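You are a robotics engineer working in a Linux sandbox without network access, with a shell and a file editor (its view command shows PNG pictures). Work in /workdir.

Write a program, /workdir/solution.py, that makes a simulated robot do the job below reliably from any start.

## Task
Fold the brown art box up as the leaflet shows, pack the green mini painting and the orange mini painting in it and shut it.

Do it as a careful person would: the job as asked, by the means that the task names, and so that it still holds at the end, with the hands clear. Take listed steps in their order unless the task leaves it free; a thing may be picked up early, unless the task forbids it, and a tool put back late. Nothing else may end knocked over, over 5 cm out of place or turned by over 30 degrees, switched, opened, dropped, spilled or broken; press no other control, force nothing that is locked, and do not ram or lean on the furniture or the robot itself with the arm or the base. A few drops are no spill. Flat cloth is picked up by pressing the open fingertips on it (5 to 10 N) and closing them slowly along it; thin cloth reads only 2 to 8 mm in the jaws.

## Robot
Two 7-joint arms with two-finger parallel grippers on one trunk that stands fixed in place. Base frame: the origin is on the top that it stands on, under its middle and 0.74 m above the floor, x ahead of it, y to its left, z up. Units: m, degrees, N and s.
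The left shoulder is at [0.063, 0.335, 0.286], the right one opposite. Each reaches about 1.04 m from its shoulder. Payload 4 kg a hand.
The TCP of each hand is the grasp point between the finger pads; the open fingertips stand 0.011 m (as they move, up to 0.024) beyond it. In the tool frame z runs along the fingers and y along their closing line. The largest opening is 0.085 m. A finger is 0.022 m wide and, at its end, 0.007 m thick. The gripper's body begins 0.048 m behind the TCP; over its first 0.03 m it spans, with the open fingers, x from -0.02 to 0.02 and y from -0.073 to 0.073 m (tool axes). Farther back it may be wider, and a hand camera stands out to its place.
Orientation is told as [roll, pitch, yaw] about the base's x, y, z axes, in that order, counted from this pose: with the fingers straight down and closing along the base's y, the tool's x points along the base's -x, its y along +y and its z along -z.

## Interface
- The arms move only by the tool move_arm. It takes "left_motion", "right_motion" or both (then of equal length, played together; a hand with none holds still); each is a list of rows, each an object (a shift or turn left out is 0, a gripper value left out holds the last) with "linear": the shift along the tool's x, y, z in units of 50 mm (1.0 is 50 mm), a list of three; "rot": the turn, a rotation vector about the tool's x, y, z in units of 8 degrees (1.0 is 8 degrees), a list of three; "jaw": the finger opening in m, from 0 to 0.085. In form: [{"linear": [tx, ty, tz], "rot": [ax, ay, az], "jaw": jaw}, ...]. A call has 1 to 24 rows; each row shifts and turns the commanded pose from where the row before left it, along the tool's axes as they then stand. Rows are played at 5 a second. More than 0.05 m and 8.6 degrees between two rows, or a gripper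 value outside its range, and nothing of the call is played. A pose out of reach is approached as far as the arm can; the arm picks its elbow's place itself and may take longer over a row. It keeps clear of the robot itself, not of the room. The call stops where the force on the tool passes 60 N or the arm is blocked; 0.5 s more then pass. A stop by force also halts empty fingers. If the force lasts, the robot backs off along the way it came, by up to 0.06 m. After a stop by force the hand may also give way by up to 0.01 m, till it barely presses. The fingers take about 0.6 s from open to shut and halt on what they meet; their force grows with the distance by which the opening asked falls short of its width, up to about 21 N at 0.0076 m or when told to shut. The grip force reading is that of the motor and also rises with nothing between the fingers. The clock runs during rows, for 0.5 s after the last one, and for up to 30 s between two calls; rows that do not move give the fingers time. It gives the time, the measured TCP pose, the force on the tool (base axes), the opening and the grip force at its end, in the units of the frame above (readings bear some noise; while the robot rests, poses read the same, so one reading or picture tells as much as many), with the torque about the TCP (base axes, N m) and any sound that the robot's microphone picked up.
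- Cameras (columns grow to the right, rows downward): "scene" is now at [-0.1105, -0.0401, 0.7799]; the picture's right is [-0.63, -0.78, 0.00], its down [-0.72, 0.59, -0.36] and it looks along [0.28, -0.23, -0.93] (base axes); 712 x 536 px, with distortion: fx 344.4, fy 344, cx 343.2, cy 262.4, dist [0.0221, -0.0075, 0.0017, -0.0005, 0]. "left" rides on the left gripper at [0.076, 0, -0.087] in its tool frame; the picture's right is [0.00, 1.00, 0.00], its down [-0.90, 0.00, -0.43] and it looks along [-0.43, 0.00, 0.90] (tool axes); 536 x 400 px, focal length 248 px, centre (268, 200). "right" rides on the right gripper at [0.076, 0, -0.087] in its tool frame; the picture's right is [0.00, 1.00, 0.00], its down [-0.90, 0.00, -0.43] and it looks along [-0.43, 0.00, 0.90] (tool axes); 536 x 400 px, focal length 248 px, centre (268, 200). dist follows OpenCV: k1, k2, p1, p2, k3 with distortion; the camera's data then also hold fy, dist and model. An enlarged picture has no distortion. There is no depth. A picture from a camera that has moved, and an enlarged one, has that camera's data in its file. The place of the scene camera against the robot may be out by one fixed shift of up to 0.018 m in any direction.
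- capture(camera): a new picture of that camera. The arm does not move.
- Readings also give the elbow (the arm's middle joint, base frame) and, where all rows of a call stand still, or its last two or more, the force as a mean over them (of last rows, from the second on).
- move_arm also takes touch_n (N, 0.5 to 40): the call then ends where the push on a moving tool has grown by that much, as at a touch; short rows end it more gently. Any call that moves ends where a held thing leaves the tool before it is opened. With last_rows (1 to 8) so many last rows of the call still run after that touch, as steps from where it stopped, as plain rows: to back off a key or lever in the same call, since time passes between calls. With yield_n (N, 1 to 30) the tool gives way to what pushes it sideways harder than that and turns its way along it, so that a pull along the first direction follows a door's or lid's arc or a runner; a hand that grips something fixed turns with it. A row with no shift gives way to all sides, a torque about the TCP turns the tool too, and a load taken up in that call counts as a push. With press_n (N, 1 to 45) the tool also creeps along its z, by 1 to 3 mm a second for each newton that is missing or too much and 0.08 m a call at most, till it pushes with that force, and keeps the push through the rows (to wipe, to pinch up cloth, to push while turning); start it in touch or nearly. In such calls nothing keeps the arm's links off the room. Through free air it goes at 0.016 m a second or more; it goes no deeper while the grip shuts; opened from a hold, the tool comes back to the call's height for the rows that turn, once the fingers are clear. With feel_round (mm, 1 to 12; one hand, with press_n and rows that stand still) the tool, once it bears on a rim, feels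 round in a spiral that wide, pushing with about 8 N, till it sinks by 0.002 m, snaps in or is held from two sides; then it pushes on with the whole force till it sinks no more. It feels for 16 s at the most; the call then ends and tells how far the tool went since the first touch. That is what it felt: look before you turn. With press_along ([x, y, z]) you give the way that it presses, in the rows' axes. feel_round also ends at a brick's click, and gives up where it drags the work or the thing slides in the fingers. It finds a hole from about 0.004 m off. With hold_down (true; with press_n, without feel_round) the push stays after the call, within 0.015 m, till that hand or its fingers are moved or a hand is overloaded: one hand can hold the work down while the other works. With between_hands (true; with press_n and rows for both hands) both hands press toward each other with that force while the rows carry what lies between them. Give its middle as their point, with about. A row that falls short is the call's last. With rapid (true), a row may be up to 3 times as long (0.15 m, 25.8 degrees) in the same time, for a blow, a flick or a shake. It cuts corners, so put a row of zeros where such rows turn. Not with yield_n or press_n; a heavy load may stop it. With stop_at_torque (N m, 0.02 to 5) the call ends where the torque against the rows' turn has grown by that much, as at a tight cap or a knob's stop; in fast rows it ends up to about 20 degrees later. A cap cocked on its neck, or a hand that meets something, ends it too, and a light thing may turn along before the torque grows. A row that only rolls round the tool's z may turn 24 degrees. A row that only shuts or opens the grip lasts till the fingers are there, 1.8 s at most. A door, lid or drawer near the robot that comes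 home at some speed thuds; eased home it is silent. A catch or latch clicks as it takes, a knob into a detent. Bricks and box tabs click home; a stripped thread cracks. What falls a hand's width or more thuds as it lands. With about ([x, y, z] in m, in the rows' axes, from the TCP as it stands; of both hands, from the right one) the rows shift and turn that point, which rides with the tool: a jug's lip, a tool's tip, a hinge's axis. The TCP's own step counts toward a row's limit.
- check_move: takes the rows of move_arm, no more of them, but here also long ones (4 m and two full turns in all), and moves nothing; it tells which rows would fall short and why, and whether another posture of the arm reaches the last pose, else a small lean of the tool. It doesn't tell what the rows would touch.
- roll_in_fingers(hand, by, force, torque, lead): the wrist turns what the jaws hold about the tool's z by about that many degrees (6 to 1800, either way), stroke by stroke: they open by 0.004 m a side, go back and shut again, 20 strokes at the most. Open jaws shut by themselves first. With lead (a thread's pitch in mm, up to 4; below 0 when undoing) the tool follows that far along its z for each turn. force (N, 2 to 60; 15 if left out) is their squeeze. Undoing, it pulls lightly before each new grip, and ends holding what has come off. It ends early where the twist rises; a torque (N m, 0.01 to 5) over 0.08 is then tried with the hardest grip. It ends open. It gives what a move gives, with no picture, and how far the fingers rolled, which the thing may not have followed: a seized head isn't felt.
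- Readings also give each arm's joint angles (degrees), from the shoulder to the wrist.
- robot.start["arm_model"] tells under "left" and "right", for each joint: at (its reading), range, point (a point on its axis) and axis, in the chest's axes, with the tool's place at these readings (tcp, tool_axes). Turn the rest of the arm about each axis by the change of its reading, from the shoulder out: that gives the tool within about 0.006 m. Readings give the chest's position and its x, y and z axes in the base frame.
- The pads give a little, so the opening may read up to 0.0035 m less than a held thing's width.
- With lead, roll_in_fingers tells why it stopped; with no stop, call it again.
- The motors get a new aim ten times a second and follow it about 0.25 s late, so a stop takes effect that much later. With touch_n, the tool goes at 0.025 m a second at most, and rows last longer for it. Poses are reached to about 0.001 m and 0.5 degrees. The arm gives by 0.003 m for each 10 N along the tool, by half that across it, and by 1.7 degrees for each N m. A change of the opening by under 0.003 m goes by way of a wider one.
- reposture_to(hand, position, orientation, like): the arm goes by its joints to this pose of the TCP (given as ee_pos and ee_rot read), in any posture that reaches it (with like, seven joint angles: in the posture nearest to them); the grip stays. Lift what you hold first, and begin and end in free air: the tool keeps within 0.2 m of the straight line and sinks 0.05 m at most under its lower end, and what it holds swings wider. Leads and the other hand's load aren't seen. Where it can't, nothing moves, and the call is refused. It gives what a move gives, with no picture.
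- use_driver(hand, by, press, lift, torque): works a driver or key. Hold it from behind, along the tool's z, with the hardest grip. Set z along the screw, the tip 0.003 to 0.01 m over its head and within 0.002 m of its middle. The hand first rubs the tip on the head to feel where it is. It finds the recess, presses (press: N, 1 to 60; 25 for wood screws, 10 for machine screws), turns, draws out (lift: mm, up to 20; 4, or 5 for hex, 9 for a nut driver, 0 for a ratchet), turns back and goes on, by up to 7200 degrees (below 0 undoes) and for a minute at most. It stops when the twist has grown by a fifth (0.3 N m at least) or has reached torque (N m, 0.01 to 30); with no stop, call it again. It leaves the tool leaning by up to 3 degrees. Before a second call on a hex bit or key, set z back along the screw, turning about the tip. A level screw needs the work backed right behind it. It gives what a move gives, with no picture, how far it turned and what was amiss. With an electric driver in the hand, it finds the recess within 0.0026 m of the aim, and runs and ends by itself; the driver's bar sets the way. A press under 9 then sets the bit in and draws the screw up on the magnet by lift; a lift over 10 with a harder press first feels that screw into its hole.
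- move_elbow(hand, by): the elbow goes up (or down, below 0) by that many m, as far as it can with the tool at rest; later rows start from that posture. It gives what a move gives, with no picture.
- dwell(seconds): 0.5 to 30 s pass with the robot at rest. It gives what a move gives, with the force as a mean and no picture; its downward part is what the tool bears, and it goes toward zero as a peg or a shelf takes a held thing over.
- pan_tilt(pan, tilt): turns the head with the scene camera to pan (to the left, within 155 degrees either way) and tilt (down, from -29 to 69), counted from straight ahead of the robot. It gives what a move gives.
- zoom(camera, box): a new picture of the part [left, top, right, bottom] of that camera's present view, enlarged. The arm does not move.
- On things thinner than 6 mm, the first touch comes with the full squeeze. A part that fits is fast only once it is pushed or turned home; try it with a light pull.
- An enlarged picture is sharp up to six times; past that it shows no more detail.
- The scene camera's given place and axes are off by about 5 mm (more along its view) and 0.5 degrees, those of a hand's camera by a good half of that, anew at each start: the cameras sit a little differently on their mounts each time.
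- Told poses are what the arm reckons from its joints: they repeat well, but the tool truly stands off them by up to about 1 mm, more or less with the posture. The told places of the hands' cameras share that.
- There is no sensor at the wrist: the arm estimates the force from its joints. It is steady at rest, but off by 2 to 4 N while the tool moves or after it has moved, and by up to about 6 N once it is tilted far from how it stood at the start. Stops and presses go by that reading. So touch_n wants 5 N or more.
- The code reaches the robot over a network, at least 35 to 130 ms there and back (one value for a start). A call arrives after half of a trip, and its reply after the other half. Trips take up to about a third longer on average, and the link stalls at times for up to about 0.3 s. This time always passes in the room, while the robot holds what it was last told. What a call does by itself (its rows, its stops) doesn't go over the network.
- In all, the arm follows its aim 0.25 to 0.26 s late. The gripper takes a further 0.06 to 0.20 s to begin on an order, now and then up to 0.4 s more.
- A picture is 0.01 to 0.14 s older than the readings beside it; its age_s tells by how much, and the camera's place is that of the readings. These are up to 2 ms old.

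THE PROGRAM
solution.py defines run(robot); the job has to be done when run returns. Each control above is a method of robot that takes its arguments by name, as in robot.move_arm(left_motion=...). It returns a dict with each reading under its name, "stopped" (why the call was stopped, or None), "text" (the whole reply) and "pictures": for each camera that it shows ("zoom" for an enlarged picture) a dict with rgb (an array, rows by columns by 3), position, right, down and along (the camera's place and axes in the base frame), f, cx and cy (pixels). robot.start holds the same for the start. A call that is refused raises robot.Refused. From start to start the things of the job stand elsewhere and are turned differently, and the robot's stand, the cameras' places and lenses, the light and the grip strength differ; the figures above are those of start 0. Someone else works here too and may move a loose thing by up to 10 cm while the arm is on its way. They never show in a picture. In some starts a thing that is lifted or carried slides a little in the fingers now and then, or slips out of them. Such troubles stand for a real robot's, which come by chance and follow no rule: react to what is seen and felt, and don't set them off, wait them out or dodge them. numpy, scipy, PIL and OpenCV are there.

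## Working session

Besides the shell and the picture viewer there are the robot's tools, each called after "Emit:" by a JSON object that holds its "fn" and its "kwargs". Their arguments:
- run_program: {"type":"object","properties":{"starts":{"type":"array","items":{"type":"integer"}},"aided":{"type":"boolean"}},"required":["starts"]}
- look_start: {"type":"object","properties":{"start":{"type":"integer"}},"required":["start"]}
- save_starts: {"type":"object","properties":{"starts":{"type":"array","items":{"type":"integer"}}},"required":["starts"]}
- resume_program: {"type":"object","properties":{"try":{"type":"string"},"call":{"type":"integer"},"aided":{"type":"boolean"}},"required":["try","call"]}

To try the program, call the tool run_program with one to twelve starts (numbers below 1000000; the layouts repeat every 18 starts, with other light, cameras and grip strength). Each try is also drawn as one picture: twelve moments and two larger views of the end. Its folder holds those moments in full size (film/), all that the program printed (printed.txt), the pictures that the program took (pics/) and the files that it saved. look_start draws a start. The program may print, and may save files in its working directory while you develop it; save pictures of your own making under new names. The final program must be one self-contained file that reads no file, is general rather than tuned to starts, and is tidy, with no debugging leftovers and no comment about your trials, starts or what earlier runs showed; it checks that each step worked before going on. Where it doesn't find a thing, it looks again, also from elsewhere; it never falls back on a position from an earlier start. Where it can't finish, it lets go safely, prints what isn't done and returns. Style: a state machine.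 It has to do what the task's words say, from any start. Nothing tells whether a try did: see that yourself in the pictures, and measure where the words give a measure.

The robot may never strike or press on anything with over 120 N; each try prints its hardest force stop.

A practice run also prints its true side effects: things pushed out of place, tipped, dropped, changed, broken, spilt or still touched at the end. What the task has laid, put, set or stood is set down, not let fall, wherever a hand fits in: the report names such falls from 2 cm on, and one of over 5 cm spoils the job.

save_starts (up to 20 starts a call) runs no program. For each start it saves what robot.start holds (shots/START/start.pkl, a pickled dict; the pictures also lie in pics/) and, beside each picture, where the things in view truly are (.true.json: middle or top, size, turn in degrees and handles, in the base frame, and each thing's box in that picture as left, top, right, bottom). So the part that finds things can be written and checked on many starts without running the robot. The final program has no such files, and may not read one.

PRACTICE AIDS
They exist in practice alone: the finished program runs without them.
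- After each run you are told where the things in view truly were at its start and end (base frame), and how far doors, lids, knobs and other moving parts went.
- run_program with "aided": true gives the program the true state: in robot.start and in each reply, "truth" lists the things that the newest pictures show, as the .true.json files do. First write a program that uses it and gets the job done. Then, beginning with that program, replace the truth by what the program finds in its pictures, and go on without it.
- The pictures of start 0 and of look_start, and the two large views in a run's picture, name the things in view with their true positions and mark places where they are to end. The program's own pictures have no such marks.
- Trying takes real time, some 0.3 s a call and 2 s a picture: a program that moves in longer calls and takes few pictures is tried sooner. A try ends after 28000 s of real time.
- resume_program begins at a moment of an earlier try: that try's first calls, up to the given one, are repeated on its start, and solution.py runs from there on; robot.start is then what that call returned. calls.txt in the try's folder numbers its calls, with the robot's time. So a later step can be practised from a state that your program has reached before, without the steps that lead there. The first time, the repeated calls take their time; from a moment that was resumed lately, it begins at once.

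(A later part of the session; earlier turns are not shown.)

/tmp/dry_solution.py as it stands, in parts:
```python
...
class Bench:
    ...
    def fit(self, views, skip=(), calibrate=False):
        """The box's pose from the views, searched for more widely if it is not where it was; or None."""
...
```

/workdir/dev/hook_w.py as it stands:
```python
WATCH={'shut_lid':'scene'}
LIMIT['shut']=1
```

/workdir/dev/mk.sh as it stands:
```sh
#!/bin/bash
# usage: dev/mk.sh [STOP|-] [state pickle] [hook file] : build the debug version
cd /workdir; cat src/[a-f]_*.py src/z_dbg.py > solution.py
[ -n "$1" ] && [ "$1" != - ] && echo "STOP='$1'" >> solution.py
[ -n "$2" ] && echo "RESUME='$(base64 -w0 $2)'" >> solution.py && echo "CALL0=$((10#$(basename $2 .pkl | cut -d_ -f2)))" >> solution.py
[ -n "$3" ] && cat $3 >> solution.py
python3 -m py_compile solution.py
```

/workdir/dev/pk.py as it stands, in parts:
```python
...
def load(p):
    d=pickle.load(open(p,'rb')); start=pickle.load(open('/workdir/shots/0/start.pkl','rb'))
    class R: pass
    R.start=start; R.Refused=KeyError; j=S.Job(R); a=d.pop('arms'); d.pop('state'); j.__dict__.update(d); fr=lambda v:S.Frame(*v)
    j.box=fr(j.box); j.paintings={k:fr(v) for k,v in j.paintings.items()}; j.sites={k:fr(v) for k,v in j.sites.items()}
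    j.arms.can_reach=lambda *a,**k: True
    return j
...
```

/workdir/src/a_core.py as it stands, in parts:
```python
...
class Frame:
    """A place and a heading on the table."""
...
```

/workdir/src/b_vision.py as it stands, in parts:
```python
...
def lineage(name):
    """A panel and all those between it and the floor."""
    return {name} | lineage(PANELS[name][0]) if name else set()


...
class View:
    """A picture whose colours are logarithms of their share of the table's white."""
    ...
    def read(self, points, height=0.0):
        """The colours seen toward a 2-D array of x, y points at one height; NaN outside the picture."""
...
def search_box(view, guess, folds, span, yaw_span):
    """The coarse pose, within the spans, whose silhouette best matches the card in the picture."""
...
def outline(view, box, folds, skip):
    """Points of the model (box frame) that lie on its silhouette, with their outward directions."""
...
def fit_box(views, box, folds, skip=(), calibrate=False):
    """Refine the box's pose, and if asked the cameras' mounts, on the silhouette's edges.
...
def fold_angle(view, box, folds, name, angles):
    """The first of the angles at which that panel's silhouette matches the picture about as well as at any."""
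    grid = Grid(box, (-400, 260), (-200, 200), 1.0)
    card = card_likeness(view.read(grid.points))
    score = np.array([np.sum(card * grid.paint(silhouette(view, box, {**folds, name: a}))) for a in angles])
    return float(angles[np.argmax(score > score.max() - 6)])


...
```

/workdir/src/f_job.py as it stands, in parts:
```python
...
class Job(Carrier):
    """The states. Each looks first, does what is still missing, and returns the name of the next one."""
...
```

View /tmp/ends.png

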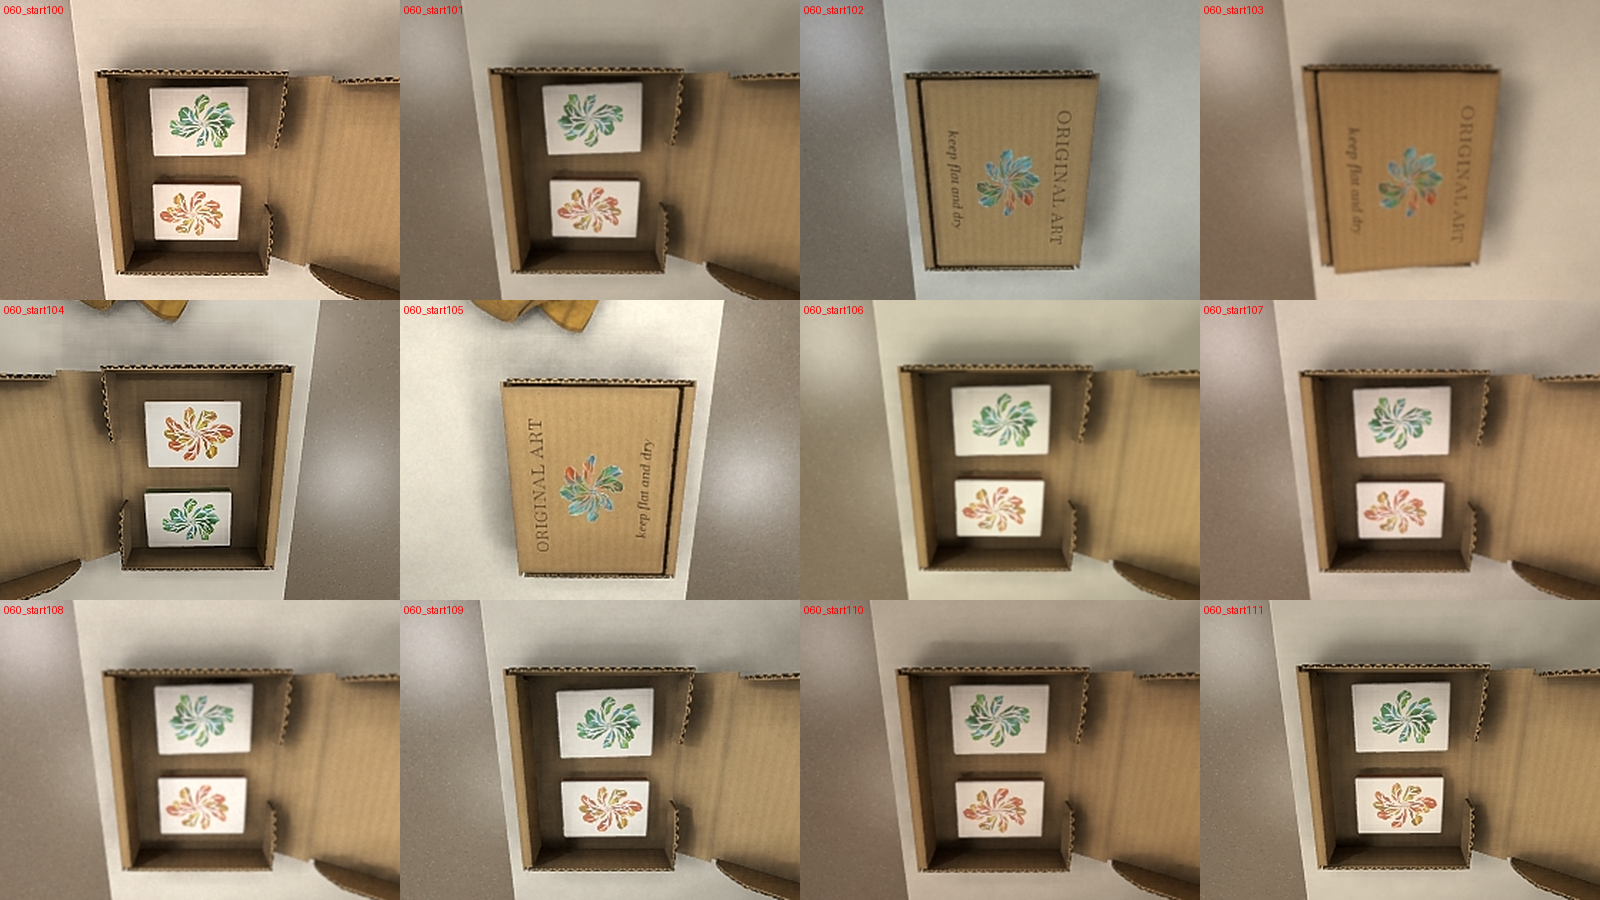

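View /tmp/cmp.png

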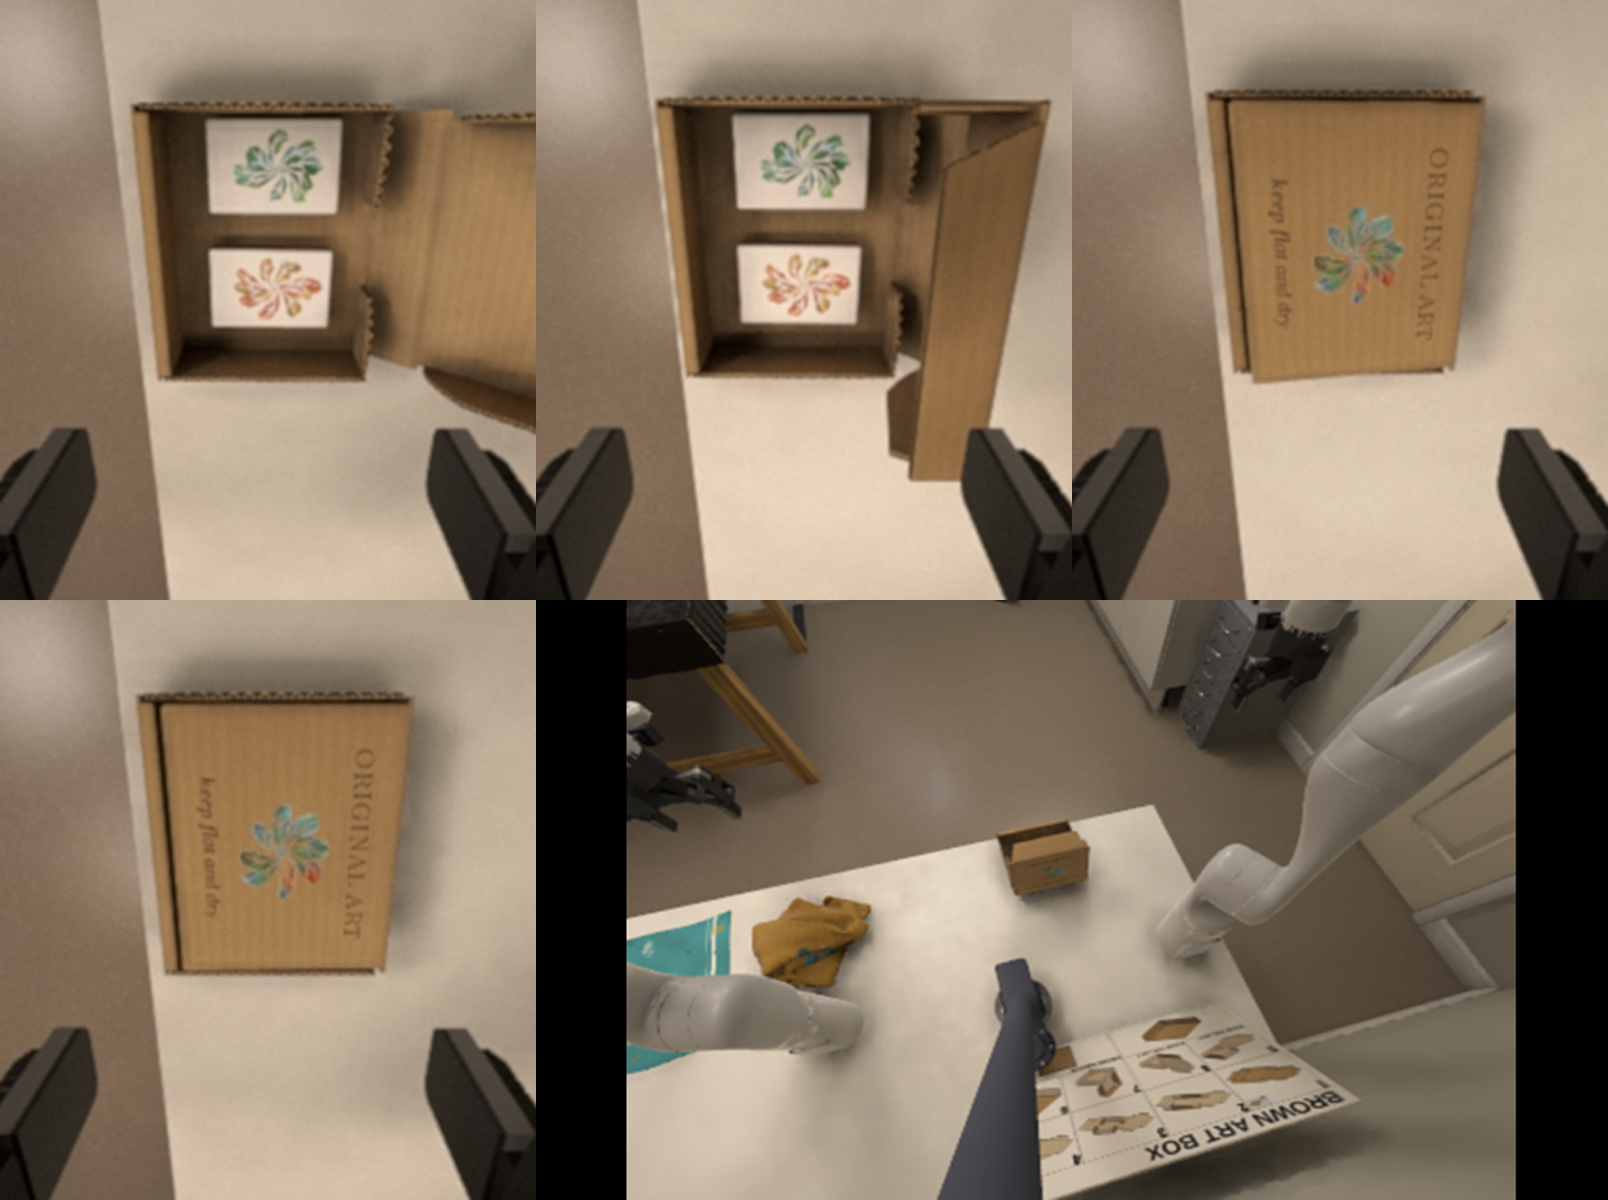

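```bash
cd /workdir && for s in 102 105; do ls runs/060_start$s/pics | grep png | tail -6 | tr '\n' ' '; echo; tail -38 runs/060_start$s/calls.txt | awk '{printf "%s:%s ", $1,$4}'; echo; done; python3 -c "
from PIL import Image
import glob
c=Image.new('RGB',(1608,800))
for j,s in enumerate((102,105)):
  ps=sorted(glob.glob(f'runs/060_start{s}/pics/*right.png'))[-4:]
  for i,p in enumerate(ps): c.paste(Image.open(p).crop((67,0,469,400)),(i*402,j*400))
c.save('/tmp/cmp.png')"
```

```text
348_right.png 353_left.png 367_right.png 369_right.png 395_right.png 398_right.png 
316:move_arm 317:move_arm 318:move_arm 319:move_arm 320:move_arm 321:capture 322:move_arm 323:capture 324:move_arm 325:move_arm 326:move_arm 327:move_arm 328:move_arm 329:move_arm 330:move_arm 331:move_arm 332:move_arm 333:move_arm 334:move_arm 335:move_arm 336:move_arm 337:move_arm 338:move_arm 339:move_arm 340:move_arm 341:dwell 342:move_arm 343:move_arm 344:move_arm 345:dwell 346:move_arm 347:capture 348:move_arm 349:reposture_to 350:capture 351:move_arm 352:move_arm 353:move_arm 
449_right.png 451_right.png 479_right.png 481_right.png 483_right.png 508_right.png 
422:dwell 423:move_arm 424:move_arm 425:move_arm 426:dwell 427:move_arm 428:reposture_to 429:capture 430:move_arm 431:capture 432:move_arm 433:capture 434:move_arm 435:reposture_to 436:move_arm 437:move_arm 438:move_arm 439:move_arm 440:move_arm 441:move_arm 442:move_arm 443:move_arm 444:move_arm 445:move_arm 446:move_arm 447:move_arm 448:move_arm 449:move_arm 450:dwell 451:move_arm 452:move_arm 453:move_arm 454:dwell 455:move_arm 456:reposture_to 457:capture 458:move_arm 459:move_arm 
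```

View /tmp/cmp.png

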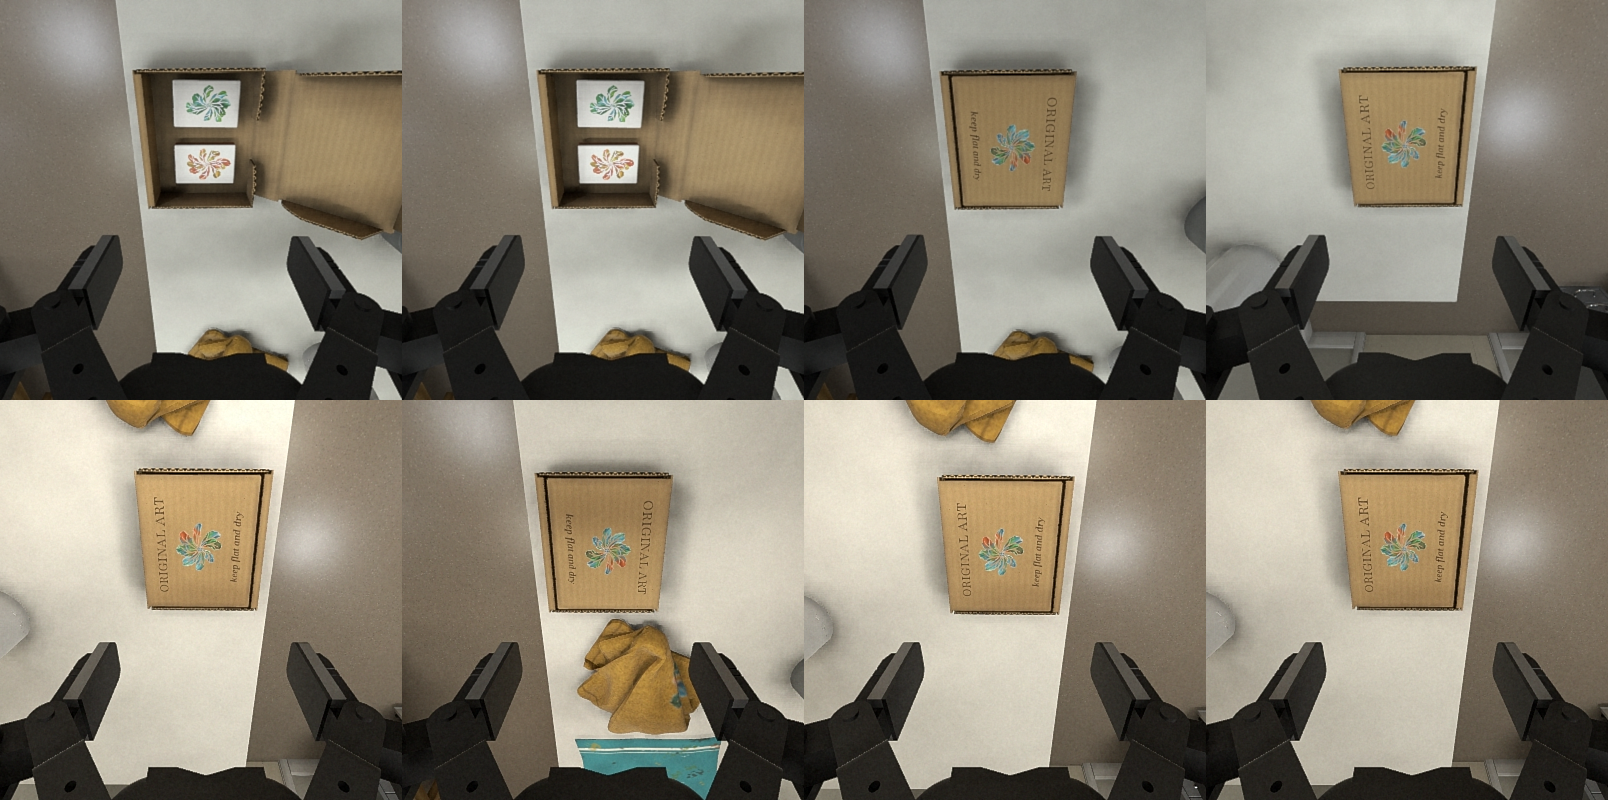

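```bash
cd /workdir && ls runs/060_start105/pics | grep png | tr '\n' ' '; cat runs/060_start105/pics/449_right.json | head -c 900; echo; sed -n 1,40p dev/pk.py
```

```text
000_left.png 000_right.png 000_scene.png 003_scene.png 005_right.png 008_right.png 009_scene.png 010_scene.png 013_right.png 020_right.png 036_right.png 043_right.png 051_right.png 060_right.png 067_right.png 074_right.png 079_left.png 082_left.png 087_right.png 089_right.png 110_right.png 112_right.png 132_right.png 136_right.png 156_right.png 158_right.png 178_right.png 180_right.png 198_right.png 248_right.png 250_right.png 258_right.png 260_right.png 277_left.png 282_right.png 303_right.png 305_right.png 324_right.png 327_right.png 340_right.png 342_right.png 362_right.png 364_right.png 374_right.png 376_right.png 381_right.png 392_right.png 397_right.png 400_right.png 404_right.png 417_right.png 425_right.png 430_right.png 433_right.png 437_right.png 449_right.png 451_right.png 479_right.png 481_right.png 483_right.png 508_right.png {"position": [0.3616, -0.1505, 0.3176], "right": [1.0, 0.0007, 0.002], "down": [-0.0002, -0.9029, 0.4298], "along": [0.0021, -0.4298, -0.9029], "f": 248.0, "cx": 268.0, "cy": 200.0, "age_s": 0.048}
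import sys,glob,pickle,time,numpy as np
src=''.join(open(f).read() for f in sorted(glob.glob('/workdir/src/[a-f]_*.py')))
open('/tmp/dry_solution.py','w').write(src); sys.path.insert(0,'/tmp'); import dry_solution as S
def load(p):
    d=pickle.load(open(p,'rb')); start=pickle.load(open('/workdir/shots/0/start.pkl','rb'))
    class R: pass
    R.start=start; R.Refused=KeyError; j=S.Job(R); a=d.pop('arms'); d.pop('state'); j.__dict__.update(d); fr=lambda v:S.Frame(*v)
    j.box=fr(j.box); j.paintings={k:fr(v) for k,v in j.paintings.items()}; j.sites={k:fr(v) for k,v in j.sites.items()}
    j.arms.can_reach=lambda *a,**k: True
    return j
def draw(j,room,path='/tmp/m.png',extra=()):
    import cv2
    im=np.full((620,1150,3),255,np.uint8); px=lambda p:(int(400-p[1]),int(560-p[0]))
    cv2.line(im,px((j.front_edge,400)),px((j.front_edge,j.right_edge)),(0,0,0)); cv2.line(im,px((0,j.right_edge)),px((j.front_edge,j.right_edge)),(0,0,0))
    for f,bl in room:
        for (a,b),(c,d) in bl: cv2.polylines(im,[np.array([px(p) for p in f.to_base([(a,b),(a,d),(c,d),(c,b)])])],True,(200,160,120))
    for p in j.clutter: cv2.circle(im,px(p),2,(0,180,220),-1)
    for p in j.posts: cv2.circle(im,px(p),2,(0,0,0),-1)
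    for h,f in list(j.paintings.items())+list(extra):
        cv2.polylines(im,[np.array([px(p) for p in f.to_base([(-38,-25),(-38,25),(38,25),(38,-25)])])],True,{'green':(0,160,0),'orange':(0,100,255)}.get(h,(255,0,255)),2)
    cv2.imwrite(path,im)
```

```bash
cd /workdir && cat > dev/off.py <<'E'
"""Rebuild the right camera's calibration from an unaided try's pictures."""
import sys,glob,json,pickle,numpy as np
from PIL import Image
sys.path.insert(0,'/workdir/dev'); from pk import S
def view(p, mounts):
    d=json.load(open(p[:-4]+'.json')); d['rgb']=np.array(Image.open(p).convert('RGB'))
    return S.View(p.split('_')[-1][:-4], d, mounts)
def job(run):
    class R: pass
    R.start=pickle.load(open('/workdir/shots/0/start.pkl','rb')); R.Refused=KeyError; j=S.Job(R)
    pics=sorted(glob.glob(run+'/pics/*.png')); sc=view([p for p in pics if 'scene' in p][1], j.mounts)
    j.box=S.search_box(sc,S.Frame(250,-250),{},400,60)
    j.box=j.fit([view(p,j.mounts) for p in [p for p in pics if 'right' in p][1:3]],calibrate=True)
    return j,[p for p in pics if 'right' in p]
E
cat > /tmp/t.py <<'E'
import sys; sys.path.insert(0,'/workdir/dev')
from off import *
np.set_printoptions(precision=1,suppress=True)
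for run in sorted(glob.glob('/workdir/runs/060_*')):
    j,ps=job(run); n=int(run[-3:])
    shut={**S.OPEN_BOX,"back wall":87,"lid":93,"flap":86}
    g={104:S.Frame(364,-113),105:S.Frame(363,-214)}.get(n,S.Frame(314,-114))
    unsure=[k for k in S.PANELS if S.lineage(k)&{'lid'}]
    for p in ps[{102:-2,105:-4}.get(n,-1):]:
        v=view(p,j.mounts); b,a=S.fit_box([v],g,shut,unsure); b2,a2=S.fit_box([v],g,shut)
        print(n,p[-13:],b,round(a,2),len(S.outline(v,b,shut,unsure)[0]),'| all',b2,round(a2,2),len(S.outline(v,b,shut,())[0]),S.fold_angle(v,b2,shut,'lid',np.arange(30,96)))
E
python3 /tmp/t.py; python3 -c "
from PIL import Image
c=Image.new('RGB',(1608,400))
for i,p in enumerate(['417','425','430','433']): c.paste(Image.open(f'runs/060_start105/pics/{p}_right.png').crop((67,0,469,400)),(i*402,0))
c.save('/tmp/cmp.png')
c.paste(Image.open('runs/060_start105/pics/451_right.png').crop((67,0,469,400)),(1206,0)); c.paste(Image.open('runs/060_start105/pics/449_right.png').crop((67,0,469,400)),(804,0)); c.save('/tmp/cmp.png')"
```

```text
100 399_right.png (313.9, -113.8) mm, 0.1 degrees 0.88 204 | all (314.0, -113.8) mm, 0.1 degrees 0.96 246 89.0
101 441_right.png (312.5, -115.3) mm, -0.1 degrees 0.97 204 | all (312.5, -115.3) mm, -0.1 degrees 0.97 204 89.0
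102 395_right.png (315.2, -113.3) mm, 0.4 degrees 0.7 204 | all (315.2, -113.3) mm, 0.4 degrees 0.71 204 89.0
102 398_right.png (316.0, -113.1) mm, 0.4 degrees 0.91 204 | all (316.0, -113.1) mm, 0.4 degrees 0.92 246 88.0
103 538_right.png (317.8, -119.5) mm, 0.2 degrees 0.99 204 | all (317.5, -119.5) mm, 0.1 degrees 0.99 246 88.0
104 452_right.png (363.1, -112.4) mm, -0.1 degrees 0.99 204 | all (363.1, -112.4) mm, -0.1 degrees 0.99 204 89.0
105 479_right.png (363.3, -214.3) mm, -0.1 degrees 1.0 161 | all (363.2, -214.3) mm, -0.1 degrees 1.0 203 89.0
105 481_right.png (363.6, -214.2) mm, -0.1 degrees 1.0 204 | all (363.6, -214.2) mm, -0.1 degrees 1.0 204 30.0
105 483_right.png (363.3, -214.2) mm, -0.2 degrees 0.99 204 | all (363.1, -214.2) mm, -0.2 degrees 0.99 246 88.0
105 508_right.png (363.2, -214.5) mm, -0.0 degrees 1.0 204 | all (362.9, -214.5) mm, -0.0 degrees 1.0 246 89.0
106 450_right.png (312.3, -113.6) mm, 0.6 degrees 0.78 204 | all (312.8, -113.9) mm, 0.5 degrees 0.82 204 89.0
107 409_right.png (314.9, -114.0) mm, 0.1 degrees 0.97 204 | all (314.9, -114.0) mm, 0.1 degrees 0.97 204 88.0
108 481_right.png (311.4, -115.8) mm, 0.0 degrees 0.88 204 | all (311.0, -115.8) mm, -0.0 degrees 0.92 246 88.0
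109 456_right.png (315.7, -113.2) mm, 0.5 degrees 1.0 204 | all (315.7, -113.2) mm, 0.5 degrees 1.0 204 88.0
110 436_right.png (312.9, -115.0) mm, 0.2 degrees 1.0 204 | all (312.7, -115.0) mm, 0.2 degrees 0.99 246 89.0
111 435_right.png (311.5, -114.9) mm, 0.3 degrees 1.0 204 | all (311.2, -114.9) mm, 0.3 degrees 1.0 246 88.0
```

View /tmp/cmp.png

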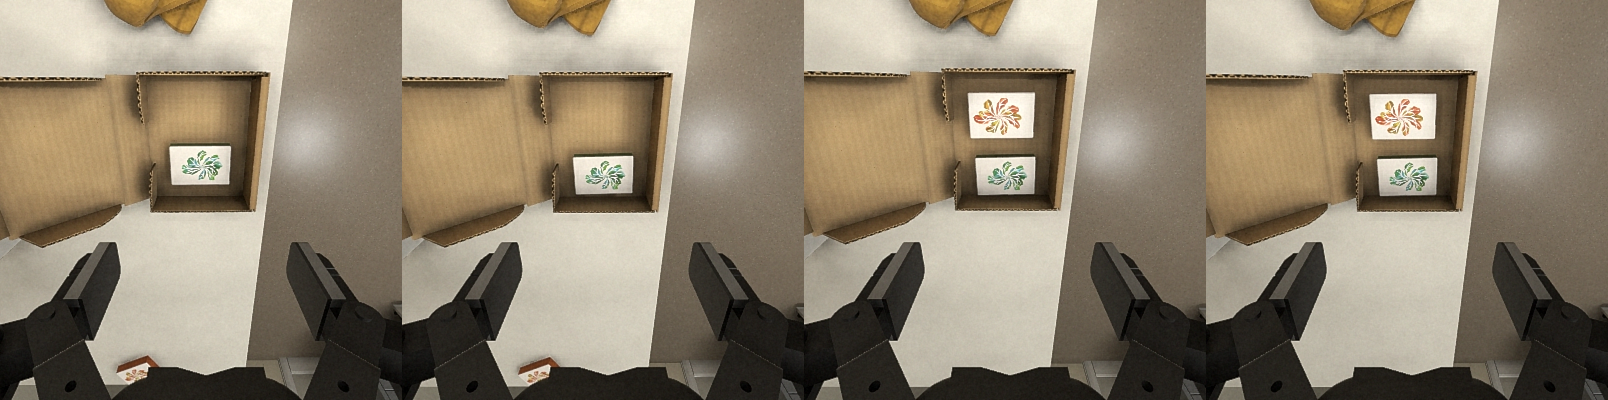

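```bash
cd /workdir && cat > /tmp/t.py <<'E'
import sys; sys.path.insert(0,'/workdir/dev')
from off import *
np.set_printoptions(precision=1,suppress=True)
for run in sorted(glob.glob('/workdir/runs/060_*')):
    j,ps=job(run); n=int(run[-3:])
    g={104:S.Frame(364,-113),105:S.Frame(363,-214)}.get(n,S.Frame(314,-114))
    unsure=[k for k in S.PANELS if S.lineage(k)&{'lid'}]
    p=ps[{102:-2,105:-4}.get(n,-1)]; v=view(p,j.mounts); o=[]
    for sd,bw in ((87,87),(89,87),(89,89)):
        shut={**S.OPEN_BOX,"back wall":bw,"lid":180-bw,"flap":86,"left side":sd,"right side":sd,"left wing":90,"right wing":90}
        b,a=S.fit_box([v],g,shut,unsure); o.append(f'{b.x:.1f},{b.y:.1f},{b.yaw:.1f} a={a:.2f} lid={S.fold_angle(v,b,shut,"lid",np.arange(30,96))}')
    print(n,*o,sep=' | ')
E
python3 /tmp/t.py
```

```text
100 | 313.9,-112.3,0.1 a=0.71 lid=87.0 | 313.9,-113.8,0.1 a=0.88 lid=89.0 | 313.4,-113.8,0.1 a=1.00 lid=87.0
101 | 312.5,-113.5,-0.1 a=0.79 lid=87.0 | 312.5,-115.3,-0.1 a=0.97 lid=89.0 | 312.1,-115.4,-0.2 a=0.99 lid=87.0
102 | 315.2,-115.5,0.4 a=0.50 lid=87.0 | 315.2,-113.3,0.4 a=0.70 lid=89.0 | 315.5,-113.4,0.4 a=0.99 lid=87.0
103 | 317.8,-121.6,0.3 a=0.81 lid=87.0 | 317.8,-119.5,0.2 a=0.99 lid=88.0 | 316.8,-119.5,0.1 a=0.99 lid=86.0
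104 | 363.0,-114.0,-0.2 a=0.82 lid=87.0 | 363.1,-112.4,-0.1 a=0.99 lid=89.0 | 362.3,-112.4,-0.1 a=0.99 lid=87.0
105 | 362.6,-215.9,-0.1 a=0.50 lid=88.0 | 363.3,-214.3,-0.1 a=1.00 lid=89.0 | 362.7,-214.3,-0.1 a=1.00 lid=87.0
106 | 312.3,-116.0,0.4 a=0.60 lid=87.0 | 312.3,-113.6,0.6 a=0.78 lid=89.0 | 312.5,-113.9,0.5 a=0.99 lid=87.0
107 | 314.9,-111.8,0.2 a=0.80 lid=87.0 | 314.9,-114.0,0.1 a=0.97 lid=88.0 | 314.4,-114.2,0.0 a=0.97 lid=86.0
108 | 311.4,-112.9,0.1 a=0.82 lid=87.0 | 311.4,-115.8,0.0 a=0.88 lid=88.0 | 310.5,-115.7,0.0 a=0.91 lid=86.0
109 | 315.7,-111.6,0.6 a=0.82 lid=87.0 | 315.7,-113.2,0.5 a=1.00 lid=88.0 | 314.8,-113.2,0.5 a=0.99 lid=86.0
110 | 312.9,-113.2,0.3 a=0.82 lid=87.0 | 312.9,-115.0,0.2 a=1.00 lid=89.0 | 312.3,-115.0,0.2 a=1.00 lid=87.0
111 | 311.5,-113.3,0.3 a=0.82 lid=87.0 | 311.5,-114.9,0.3 a=1.00 lid=88.0 | 310.7,-114.9,0.3 a=1.00 lid=86.0
```

```bash
cd /workdir && ls runs/060_start103/pics | grep png | head -30 | tr '\n' ' '; ls runs/*_start31/state_0*.pkl | tail -3; grep -l "^shut call" runs/*_start31/log.txt runs/*_start13/log.txt 2>/dev/null; grep -h "^shut call" runs/*_start31/log.txt; grep -n "lock_front(self)" -A 20 src/f_job.py | tail -6
```

```text
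000_left.png 000_right.png 000_scene.png 003_scene.png 006_right.png 010_right.png 011_scene.png 012_scene.png 015_right.png 022_right.png 030_right.png 038_right.png 045_right.png 049_left.png 052_left.png 057_right.png 059_right.png 084_right.png 086_right.png 108_right.png 112_right.png 131_right.png 134_right.png 152_right.png 154_right.png 172_right.png 218_right.png 220_right.png 226_left.png 239_right.png runs/053_start31/state_0348.pkl
runs/053_start31/state_0352.pkl
runs/053_start31/state_0372.pkl
runs/053_start31/log.txt
shut call 352 t 718
193-            self.press(self.back_hold(), 25)
194-            self.click_tabs()
195-        else:
196-            self.folds["front wall"] = 89
197-            return "move_forward"
198-        return "lock_front"
```

```bash
cd /workdir && cat > /tmp/t.py <<'E'
import sys,os; sys.path.insert(0,'/workdir/dev')
from off import *
np.set_printoptions(precision=2,suppress=True)
run='/workdir/runs/060_start103'; j,ps=job(run); P=lambda n:view(f'{run}/pics/{n}.png',j.mounts)
j.box=S.search_box(P('045_right'),S.Frame(327,-120),{},60,9); j.box=j.fit([P('045_right')])
seen=j.fit([P('049_left'),P('052_left')],calibrate=True); b=j.fit([P('057_right')]); bias=b.origin-seen.origin
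print(b,seen,bias,j.mounts)
d=pickle.load(open('/workdir/runs/053_start31/state_0352.pkl','rb')); print(d['folds'],d['box'],d['sites'])
d['mounts']=j.mounts; d['arms']=({'left':bias,'right':np.zeros(3)},''); d['box']=(317,-119,0); d['sites']['pack']=(317,-119,0); d.setdefault('holder','left')
os.makedirs('/workdir/dev/st103',exist_ok=True); pickle.dump(d,open('/workdir/dev/st103/state_0406.pkl','wb'))
unsure=[k for k in S.PANELS if S.lineage(k)&{'lid'}]
for n in ('514_right','538_right'):
    shut={**S.OPEN_BOX,"back wall":89,"lid":91,"flap":86}; v=P(n)
    b,a=S.fit_box([v],S.Frame(317,-119),shut,unsure); print(n,b,a,S.fold_angle(v,b,shut,"lid",np.arange(30,96)))
for sd in (87,89):
    f={**d['folds'],'left side':sd,'right side':sd}; unsure=[k for k in S.PANELS if S.lineage(k)&{'back wall'}]
    print(sd,S.fit_box([P('457_right')],S.Frame(317,-119),f,unsure))
E
python3 /tmp/t.py; dev/mk.sh - dev/st103/state_0406.pkl dev/hook_w.py
```

```text
(325.5, -114.1) mm, -0.8 degrees (323.3, -114.4) mm, -1.0 degrees [2.23 0.21 0.  ] {'scene': array([0., 0., 0., 0., 0., 0.]), 'left': array([-4.24,  2.27, -2.83, -0.  ,  0.05,  0.08]), 'right': array([ 1.64,  1.62, -6.35, -0.24,  0.05,  0.  ])}
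{'left front ear': 89, 'left back ear': 89, 'left side': 87, 'right front ear': 89, 'right back ear': 89, 'right side': 87, 'front wall': 89, 'wall top': 83, 'inner wall': 96, 'flap': 58, 'left wing': 90, 'right wing': 90, 'back wall': 41.0, 'lid': 3} (311.6795227473653, -113.18279768696577, -0.3467317220982711) {'tray': (326.0, -115.0, 0.0), 'lid': (369.0, -120.0, 0.0), 'back': (369.0, -115.0, 0.0), 'pack': (311.0, -115.0, 0.0)}
514_right (319.2, -118.1) mm, 0.3 degrees 0.7684729064039408 82.0
538_right (316.8, -119.5) mm, 0.1 degrees 0.9875 86.0
87 ((316.5, -118.0) mm, -0.4 degrees, np.float64(0.7668711656441718))
89 ((316.5, -116.3) mm, -0.4 degrees, np.float64(0.9876543209876543))
```

Emit:
{"fn": "resume_program", "kwargs": {"try": "060_start103", "call": 406, "aided": true}}

```text
start 103: the program ran to its end; ended at 888 s after 40 calls; force stops 0; side effects: none; picture: runs/061_start103/film.png
truly, at the start (base frame, m): brown art box middle [0.2, -0.142, 0.002], turned 72.0 degrees; green mini painting middle [0.177, -0.335, 0.008], turned -49.0 degrees; brown art box inside top [0.198, -0.141, 0.003], turned 72.0 degrees; orange mini painting middle [0.204, 0.068, 0.008], turned -51.0 degrees; brown art box right front ear middle [0.316, -0.077, 0.002], turned to -0.0 degrees (shut 90.0, open 0.0); brown art box inner wall middle [0.33, -0.185, 0.002], turned to 0.0 degrees (shut 90.0, open 0.0); brown art box wall top middle [0.307, -0.177, 0.002], turned to -0.0 degrees (shut 90.0, open 0.0); brown art box front wall middle [0.284, -0.17, 0.002], turned to -0.0 degrees (shut 90.0, open 0.0); brown art box right side middle [0.231, -0.049, 0.002], turned to 0.0 degrees (shut 90.0, open 0.0)
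truly, at the end (base frame, m): brown art box middle [0.316, -0.116, 0.002], turned 90.0 degrees; yellow t-shirt middle [0.244, 0.363, 0.022], its own corners (two of the hem, then the upper outer ends) [[0.294, 0.386, 0.003], [0.24, 0.357, 0.002], [0.212, 0.425, 0.001], [0.288, 0.248, 0.002]], the middle of its top edge [0.199, 0.328, 0.002], 22% lying open; brown art box left lid wing middle [0.312, -0.189, 0.042], turned to 88.8 degrees (shut 90.0, open 0.0); brown art box left side middle [0.315, -0.193, 0.023], turned to 88.6 degrees (shut 90.0, open 0.0)
truly, parts that move: brown art box right front ear turns from 90 (shut) to 0 (open) degrees: -0 at the start, -44.3 to 156.3 on the way, 89.5 at the end; brown art box inner wall turns from 90 (shut) to 0 (open) degrees: 0 at the start, 0 to 109.4 on the way, 97.2 at the end; brown art box wall top turns from 90 (shut) to 0 (open) degrees: -0 at the start, -0 to 98.6 on the way, 81.8 at the end; brown art box front wall turns from 90 (shut) to 0 (open) degrees: -0 at the start, -0 to 90.7 on the way, 89.3 at the end; brown art box right side turns from 90 (shut) to 0 (open) degrees: 0 at the start, 0 to 150.5 on the way, 88.6 at the end; brown art box left front ear turns from 90 (shut) to 0 (open) degrees: -0 at the start, -43.3 to 151 on the way, 89.5 at the end; brown art box left side turns from 90 (shut) to 0 (open) degrees: 0 at the start, 0 to 150.2 on the way, 88.6 at the end; brown art box back wall turns from 90 (shut) to 0 (open) degrees: -0 at the start, -0.2 to 90.6 on the way, 85.8 at the end
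Trouble in shut: the lid did not go down
stopped at None
```

```bash
cd /workdir; cat runs/061_start103/log.txt | cut -c1-260 | sed 's/fw=89 iw=9.//; s/g(.*//'
```

```text
shut call 406 t 827
   saw 316.3,-118.2,-0.3 | true  rfe=90 rlw=89 rs=89 lf=58 lbe=89 lfe=90 llw=91 ls=89 wt=82 box 316,-116,0 t0 
     @ 414 shut_lid:986 l [-216.2   -0.9  110.4] F[-1.2  1.9  0. ] w0.0 r [86.2  0.7 66.1] F[-1.1 -0.9  0.3] w0.0 bw=41  rbe=92 rlw=89 rs=89 lf=58 lbe=89 llw=91 ls=89 wt=82 box 316,-116,0 t0 
     @ 416 shut_lid:988 l [-216.5   -0.9  110.4] F[-0.9  1.   0.2] w0.0 r [87.3  0.9 60. ] F[ 0.2 -2.3 10.3] w0.0 bw=41  rbe=92 rlw=89 rs=89 lf=58 lbe=89 llw=91 ls=89 wt=82 box 316,-116,0 t0 
     @ 418 shut_lid:992 l [-65.5  -0.7 169.5] F[-3.3  0.5  0. ] w0.0 r [87.3  1.  59.8] F[ 0.4 -2.7  8.9] w0.0 bw=90  rbe=92 rlw=89 rs=89 l=7 lf=58 lbe=90 llw=91 ls=89 wt=82 box 316,-116,0 t0 
     @ 420 shut_lid:993 l [-52.6  -0.9  94.9] F[-1.8  0.2  4.9] w0.0 r [87.5  1.1 59.7] F[ 1.4 -2.2  8.2] w0.0 bw=91  rbe=92 rlw=89 rs=89 l=45 lf=58 lbe=90 llw=91 ls=89 wt=82 box 316,-116,0 t0 
     @ 422 shut_lid:998 l [-52.6  -0.9  94.6] F[-1.4  1.   4.3] w0.0 r [111.3   0.7 129.5] F[-0.2 -0.8 -5. ] w0.0 bw=91  rbe=92 rlw=89 rs=89 l=45 lf=58 lbe=90 llw=91 ls=89 wt=82 box 316,-116,0 t0 
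     @ 424 shut_lid:999 l [-47.6  -1.   86.9] F[-2.4  1.9  4.4] w0.0 r [111.4   0.7 129.7] F[ 0.6 -0.3 -3.8] w0.0 bw=91  rbe=92 rlw=89 rs=89 l=59 lf=58 lbe=90 llw=91 ls=89 wt=82 box 316,-116,0 t0 
     @ 426 shut_lid:1000 l [-47.4  -0.9  86.6] F[-2.2  1.   2.8] w0.0 r [ 79.5   0.3 111.5] F[ 2.6 -0.9 -0.1] w0.0 bw=91  rbe=92 rlw=89 rs=89 l=60 lf=65 lbe=90 llw=91 ls=89 wt=82 box 316,-116,0 t0 
     @ 428 shut_lid:1001 l [-47.7  -0.8  86.9] F[-3.7  1.4  2.3] w0.0 r [ 65.6   0.3 100.8] F[ 4.5  0.3 -0.5] w0.0 bw=90  rbe=92 rlw=89 rs=89 l=61 lf=101 lbe=90 llw=91 ls=89 wt=82 box 315,-116,0 t0 
     @ 430 shut_lid:1003 l [-43.6  -0.9  78.1] F[-3.   2.2  5.8] w0.0 r [74.1  0.4 69.7] F[-0.8  0.2 -1. ] w0.0 bw=90  rbe=92 rlw=89 rs=89 l=76 lf=96 lbe=90 llw=91 ls=89 wt=82 box 315,-116,0 t0 
     @ 432 shut_lid:1005 l [-43.4  -1.   77.6] F[-3.   1.7  5.5] w0.0 r [ 96.7   0.6 100.1] F[-0.7 -0.7 -3.1] w0.0 bw=90  rbe=92 rlw=89 rs=89 l=77 lf=96 lbe=90 llw=91 ls=89 wt=82 box 315,-116,0 t0 
     @ 434 shut_lid:1006 l [-42.5  -1.4  75.7] F[-4.2  4.7 16.4] w0.0 r [ 96.8   0.8 100.2] F[-0.9 -0.2 -2.8] w0.0 bw=90  rbe=92 rlw=89 rs=89 l=79 lf=96 lbe=90 llw=91 ls=89 wt=82 box 316,-116,0 t0 
     @ 436 shut_lid:1008 l [-42.3  -1.4  75.7] F[-3.9  3.4 15.7] w0.0 r [136.8   0.3  99.9] F[-0.9 -1.7 -0.6] w0.0 bw=90  rbe=92 rlw=89 rs=89 l=79 lf=96 lbe=90 llw=91 ls=89 wt=82 box 316,-116,0 t0 
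     @ 438 shut_lid:1009 l [-141.4   -0.6   95.1] F[-0.6  0.7  0.6] w0.0 r [136.6   0.6  99.9] F[-0.6 -1.3 -1. ] w0.0 bw=86  rbe=89 rlw=89 rs=89 l=82 lf=91 lbe=89 llw=90 ls=89 wt=82 box 316,-116,0 t0 
   TROUBLE Trouble('the lid did not go down')
shut call 446 t 888
end t 888
```

```bash
cd /workdir && head -2 runs/061_start103/log.txt | grep -o "box.*"; cat > dev/nud.py <<'E'
import re,glob,sys,numpy as np
for f in sorted(sum([glob.glob(f'/workdir/runs/{p}_*/log.txt') for p in sys.argv[1:]],[])):
    L=open(f).read().split('\n')
    def parse(l):
        s=re.search(r'saw ([-\d.]+),([-\d.]+)',l); b=re.search(r'box ([-\d]+),([-\d]+),([-\d]+)',l); g=re.search(r'g\(([-\d]+),([-\d]+),([-\d]+),([-\d]+)',l); o=re.search(r'o\(([-\d]+),([-\d]+),([-\d]+)',l)
        return s and b and g and dict(err=round(float(s[2])-int(b[2]),1),by=int(b[2]),gx=int(g[1])-int(b[1]),gy=int(g[2])-int(b[2]),yaw=int(g[4])-int(b[3]),oy=o and int(o[2])-int(b[2]))
    for i,l in enumerate(L):
        if 'nudge' in l and not 'heard' in l and not 'stopped' in l:
            a=[parse(x) for x in L[:i] if parse(x)][-1]; c=[parse(x) for x in L[i:] if parse(x)]
            print(f.split('/')[-2],l.strip(),'err',a['err'],'before',a['gy'],'after',c and (c[0]['gy'],c[0]['yaw'],'boxmove',c[0]['by']-a['by']),'end',c and (c[-1]['gy'],c[-1]['oy']))
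E
python3 dev/nud.py 052 053 054 055
```

```text
box 316,-116,0 t0 g(311,-162,11,0,t0) o(313,-90,11,-1,t0)
053_start25 nudge -5 -25 err 0.0 before -26 after (-39, 2, 'boxmove', 0) end (-40, 31)
053_start29 nudge -3 -31 err 2.5 before -29 after (-38, 1, 'boxmove', 0) end (-43, 30)
053_start30 nudge -5 -31 err 1.3 before -30 after (-38, 1, 'boxmove', 0) end (-38, 31)
053_start31 nudge -3 -30 err 0.5 before -29 after (-39, 1, 'boxmove', 0) end (-39, 32)
053_start32 nudge -2 -33 err -0.1 before -32 after (-40, 1, 'boxmove', 0) end (-40, 31)
053_start34 nudge -5 -29 err 2.7 before -27 after (-37, 1, 'boxmove', 0) end (-41, 30)
053_start35 nudge -3 -27 err -1.7 before -29 after (-42, 1, 'boxmove', 0) end (-42, 32)
054_start19 nudge -7 -28 err -3.2 before -31 after (-43, 2, 'boxmove', 0) end (-43, 28)
054_start32 nudge -2 -33 err -0.5 before -32 after (-40, 2, 'boxmove', 0) end (-43, 28)
054_start33 nudge -1 -27 err -0.5 before -29 after (-41, 1, 'boxmove', 0) end (-41, 28)
054_start36 nudge -6 -29 err 2.8 before -29 after (-37, 0, 'boxmove', 0) end (-44, 30)
054_start37 nudge -5 -27 err 2.4 before -26 after (-38, 1, 'boxmove', 0) end (-39, 31)
054_start38 nudge -3 -30 err 2.2 before -27 after (-37, 2, 'boxmove', 0) end (-38, 30)
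054_start51 nudge -4 -26 err 1.9 before -26 after (-38, 1, 'boxmove', 0) end (-40, 30)
054_start54 nudge -5 -29 err 0.3 before -28 after (-40, 1, 'boxmove', 0) end (-42, 30)
055_start39 nudge -4 -30 err 1.6 before -28 after (-39, 1, 'boxmove', 0) end (-44, 31)
055_start40 nudge -7 -27 err 1.8 before -27 after (-39, 3, 'boxmove', 0) end (-43, 31)
055_start41 nudge -4 -28 err -2.2 before -30 after (-44, 0, 'boxmove', 0) end (-44, 29)
055_start42 nudge -7 -27 err -1.9 before -31 after (-43, 2, 'boxmove', 0) end (-43, 30)
055_start44 nudge -4 -29 err -1.5 before -32 after (-42, 1, 'boxmove', 0) end (-42, 27)
055_start50 nudge 0 -28 err -1.7 before -29 after (-42, 0, 'boxmove', 0) end (-41, 28)
```

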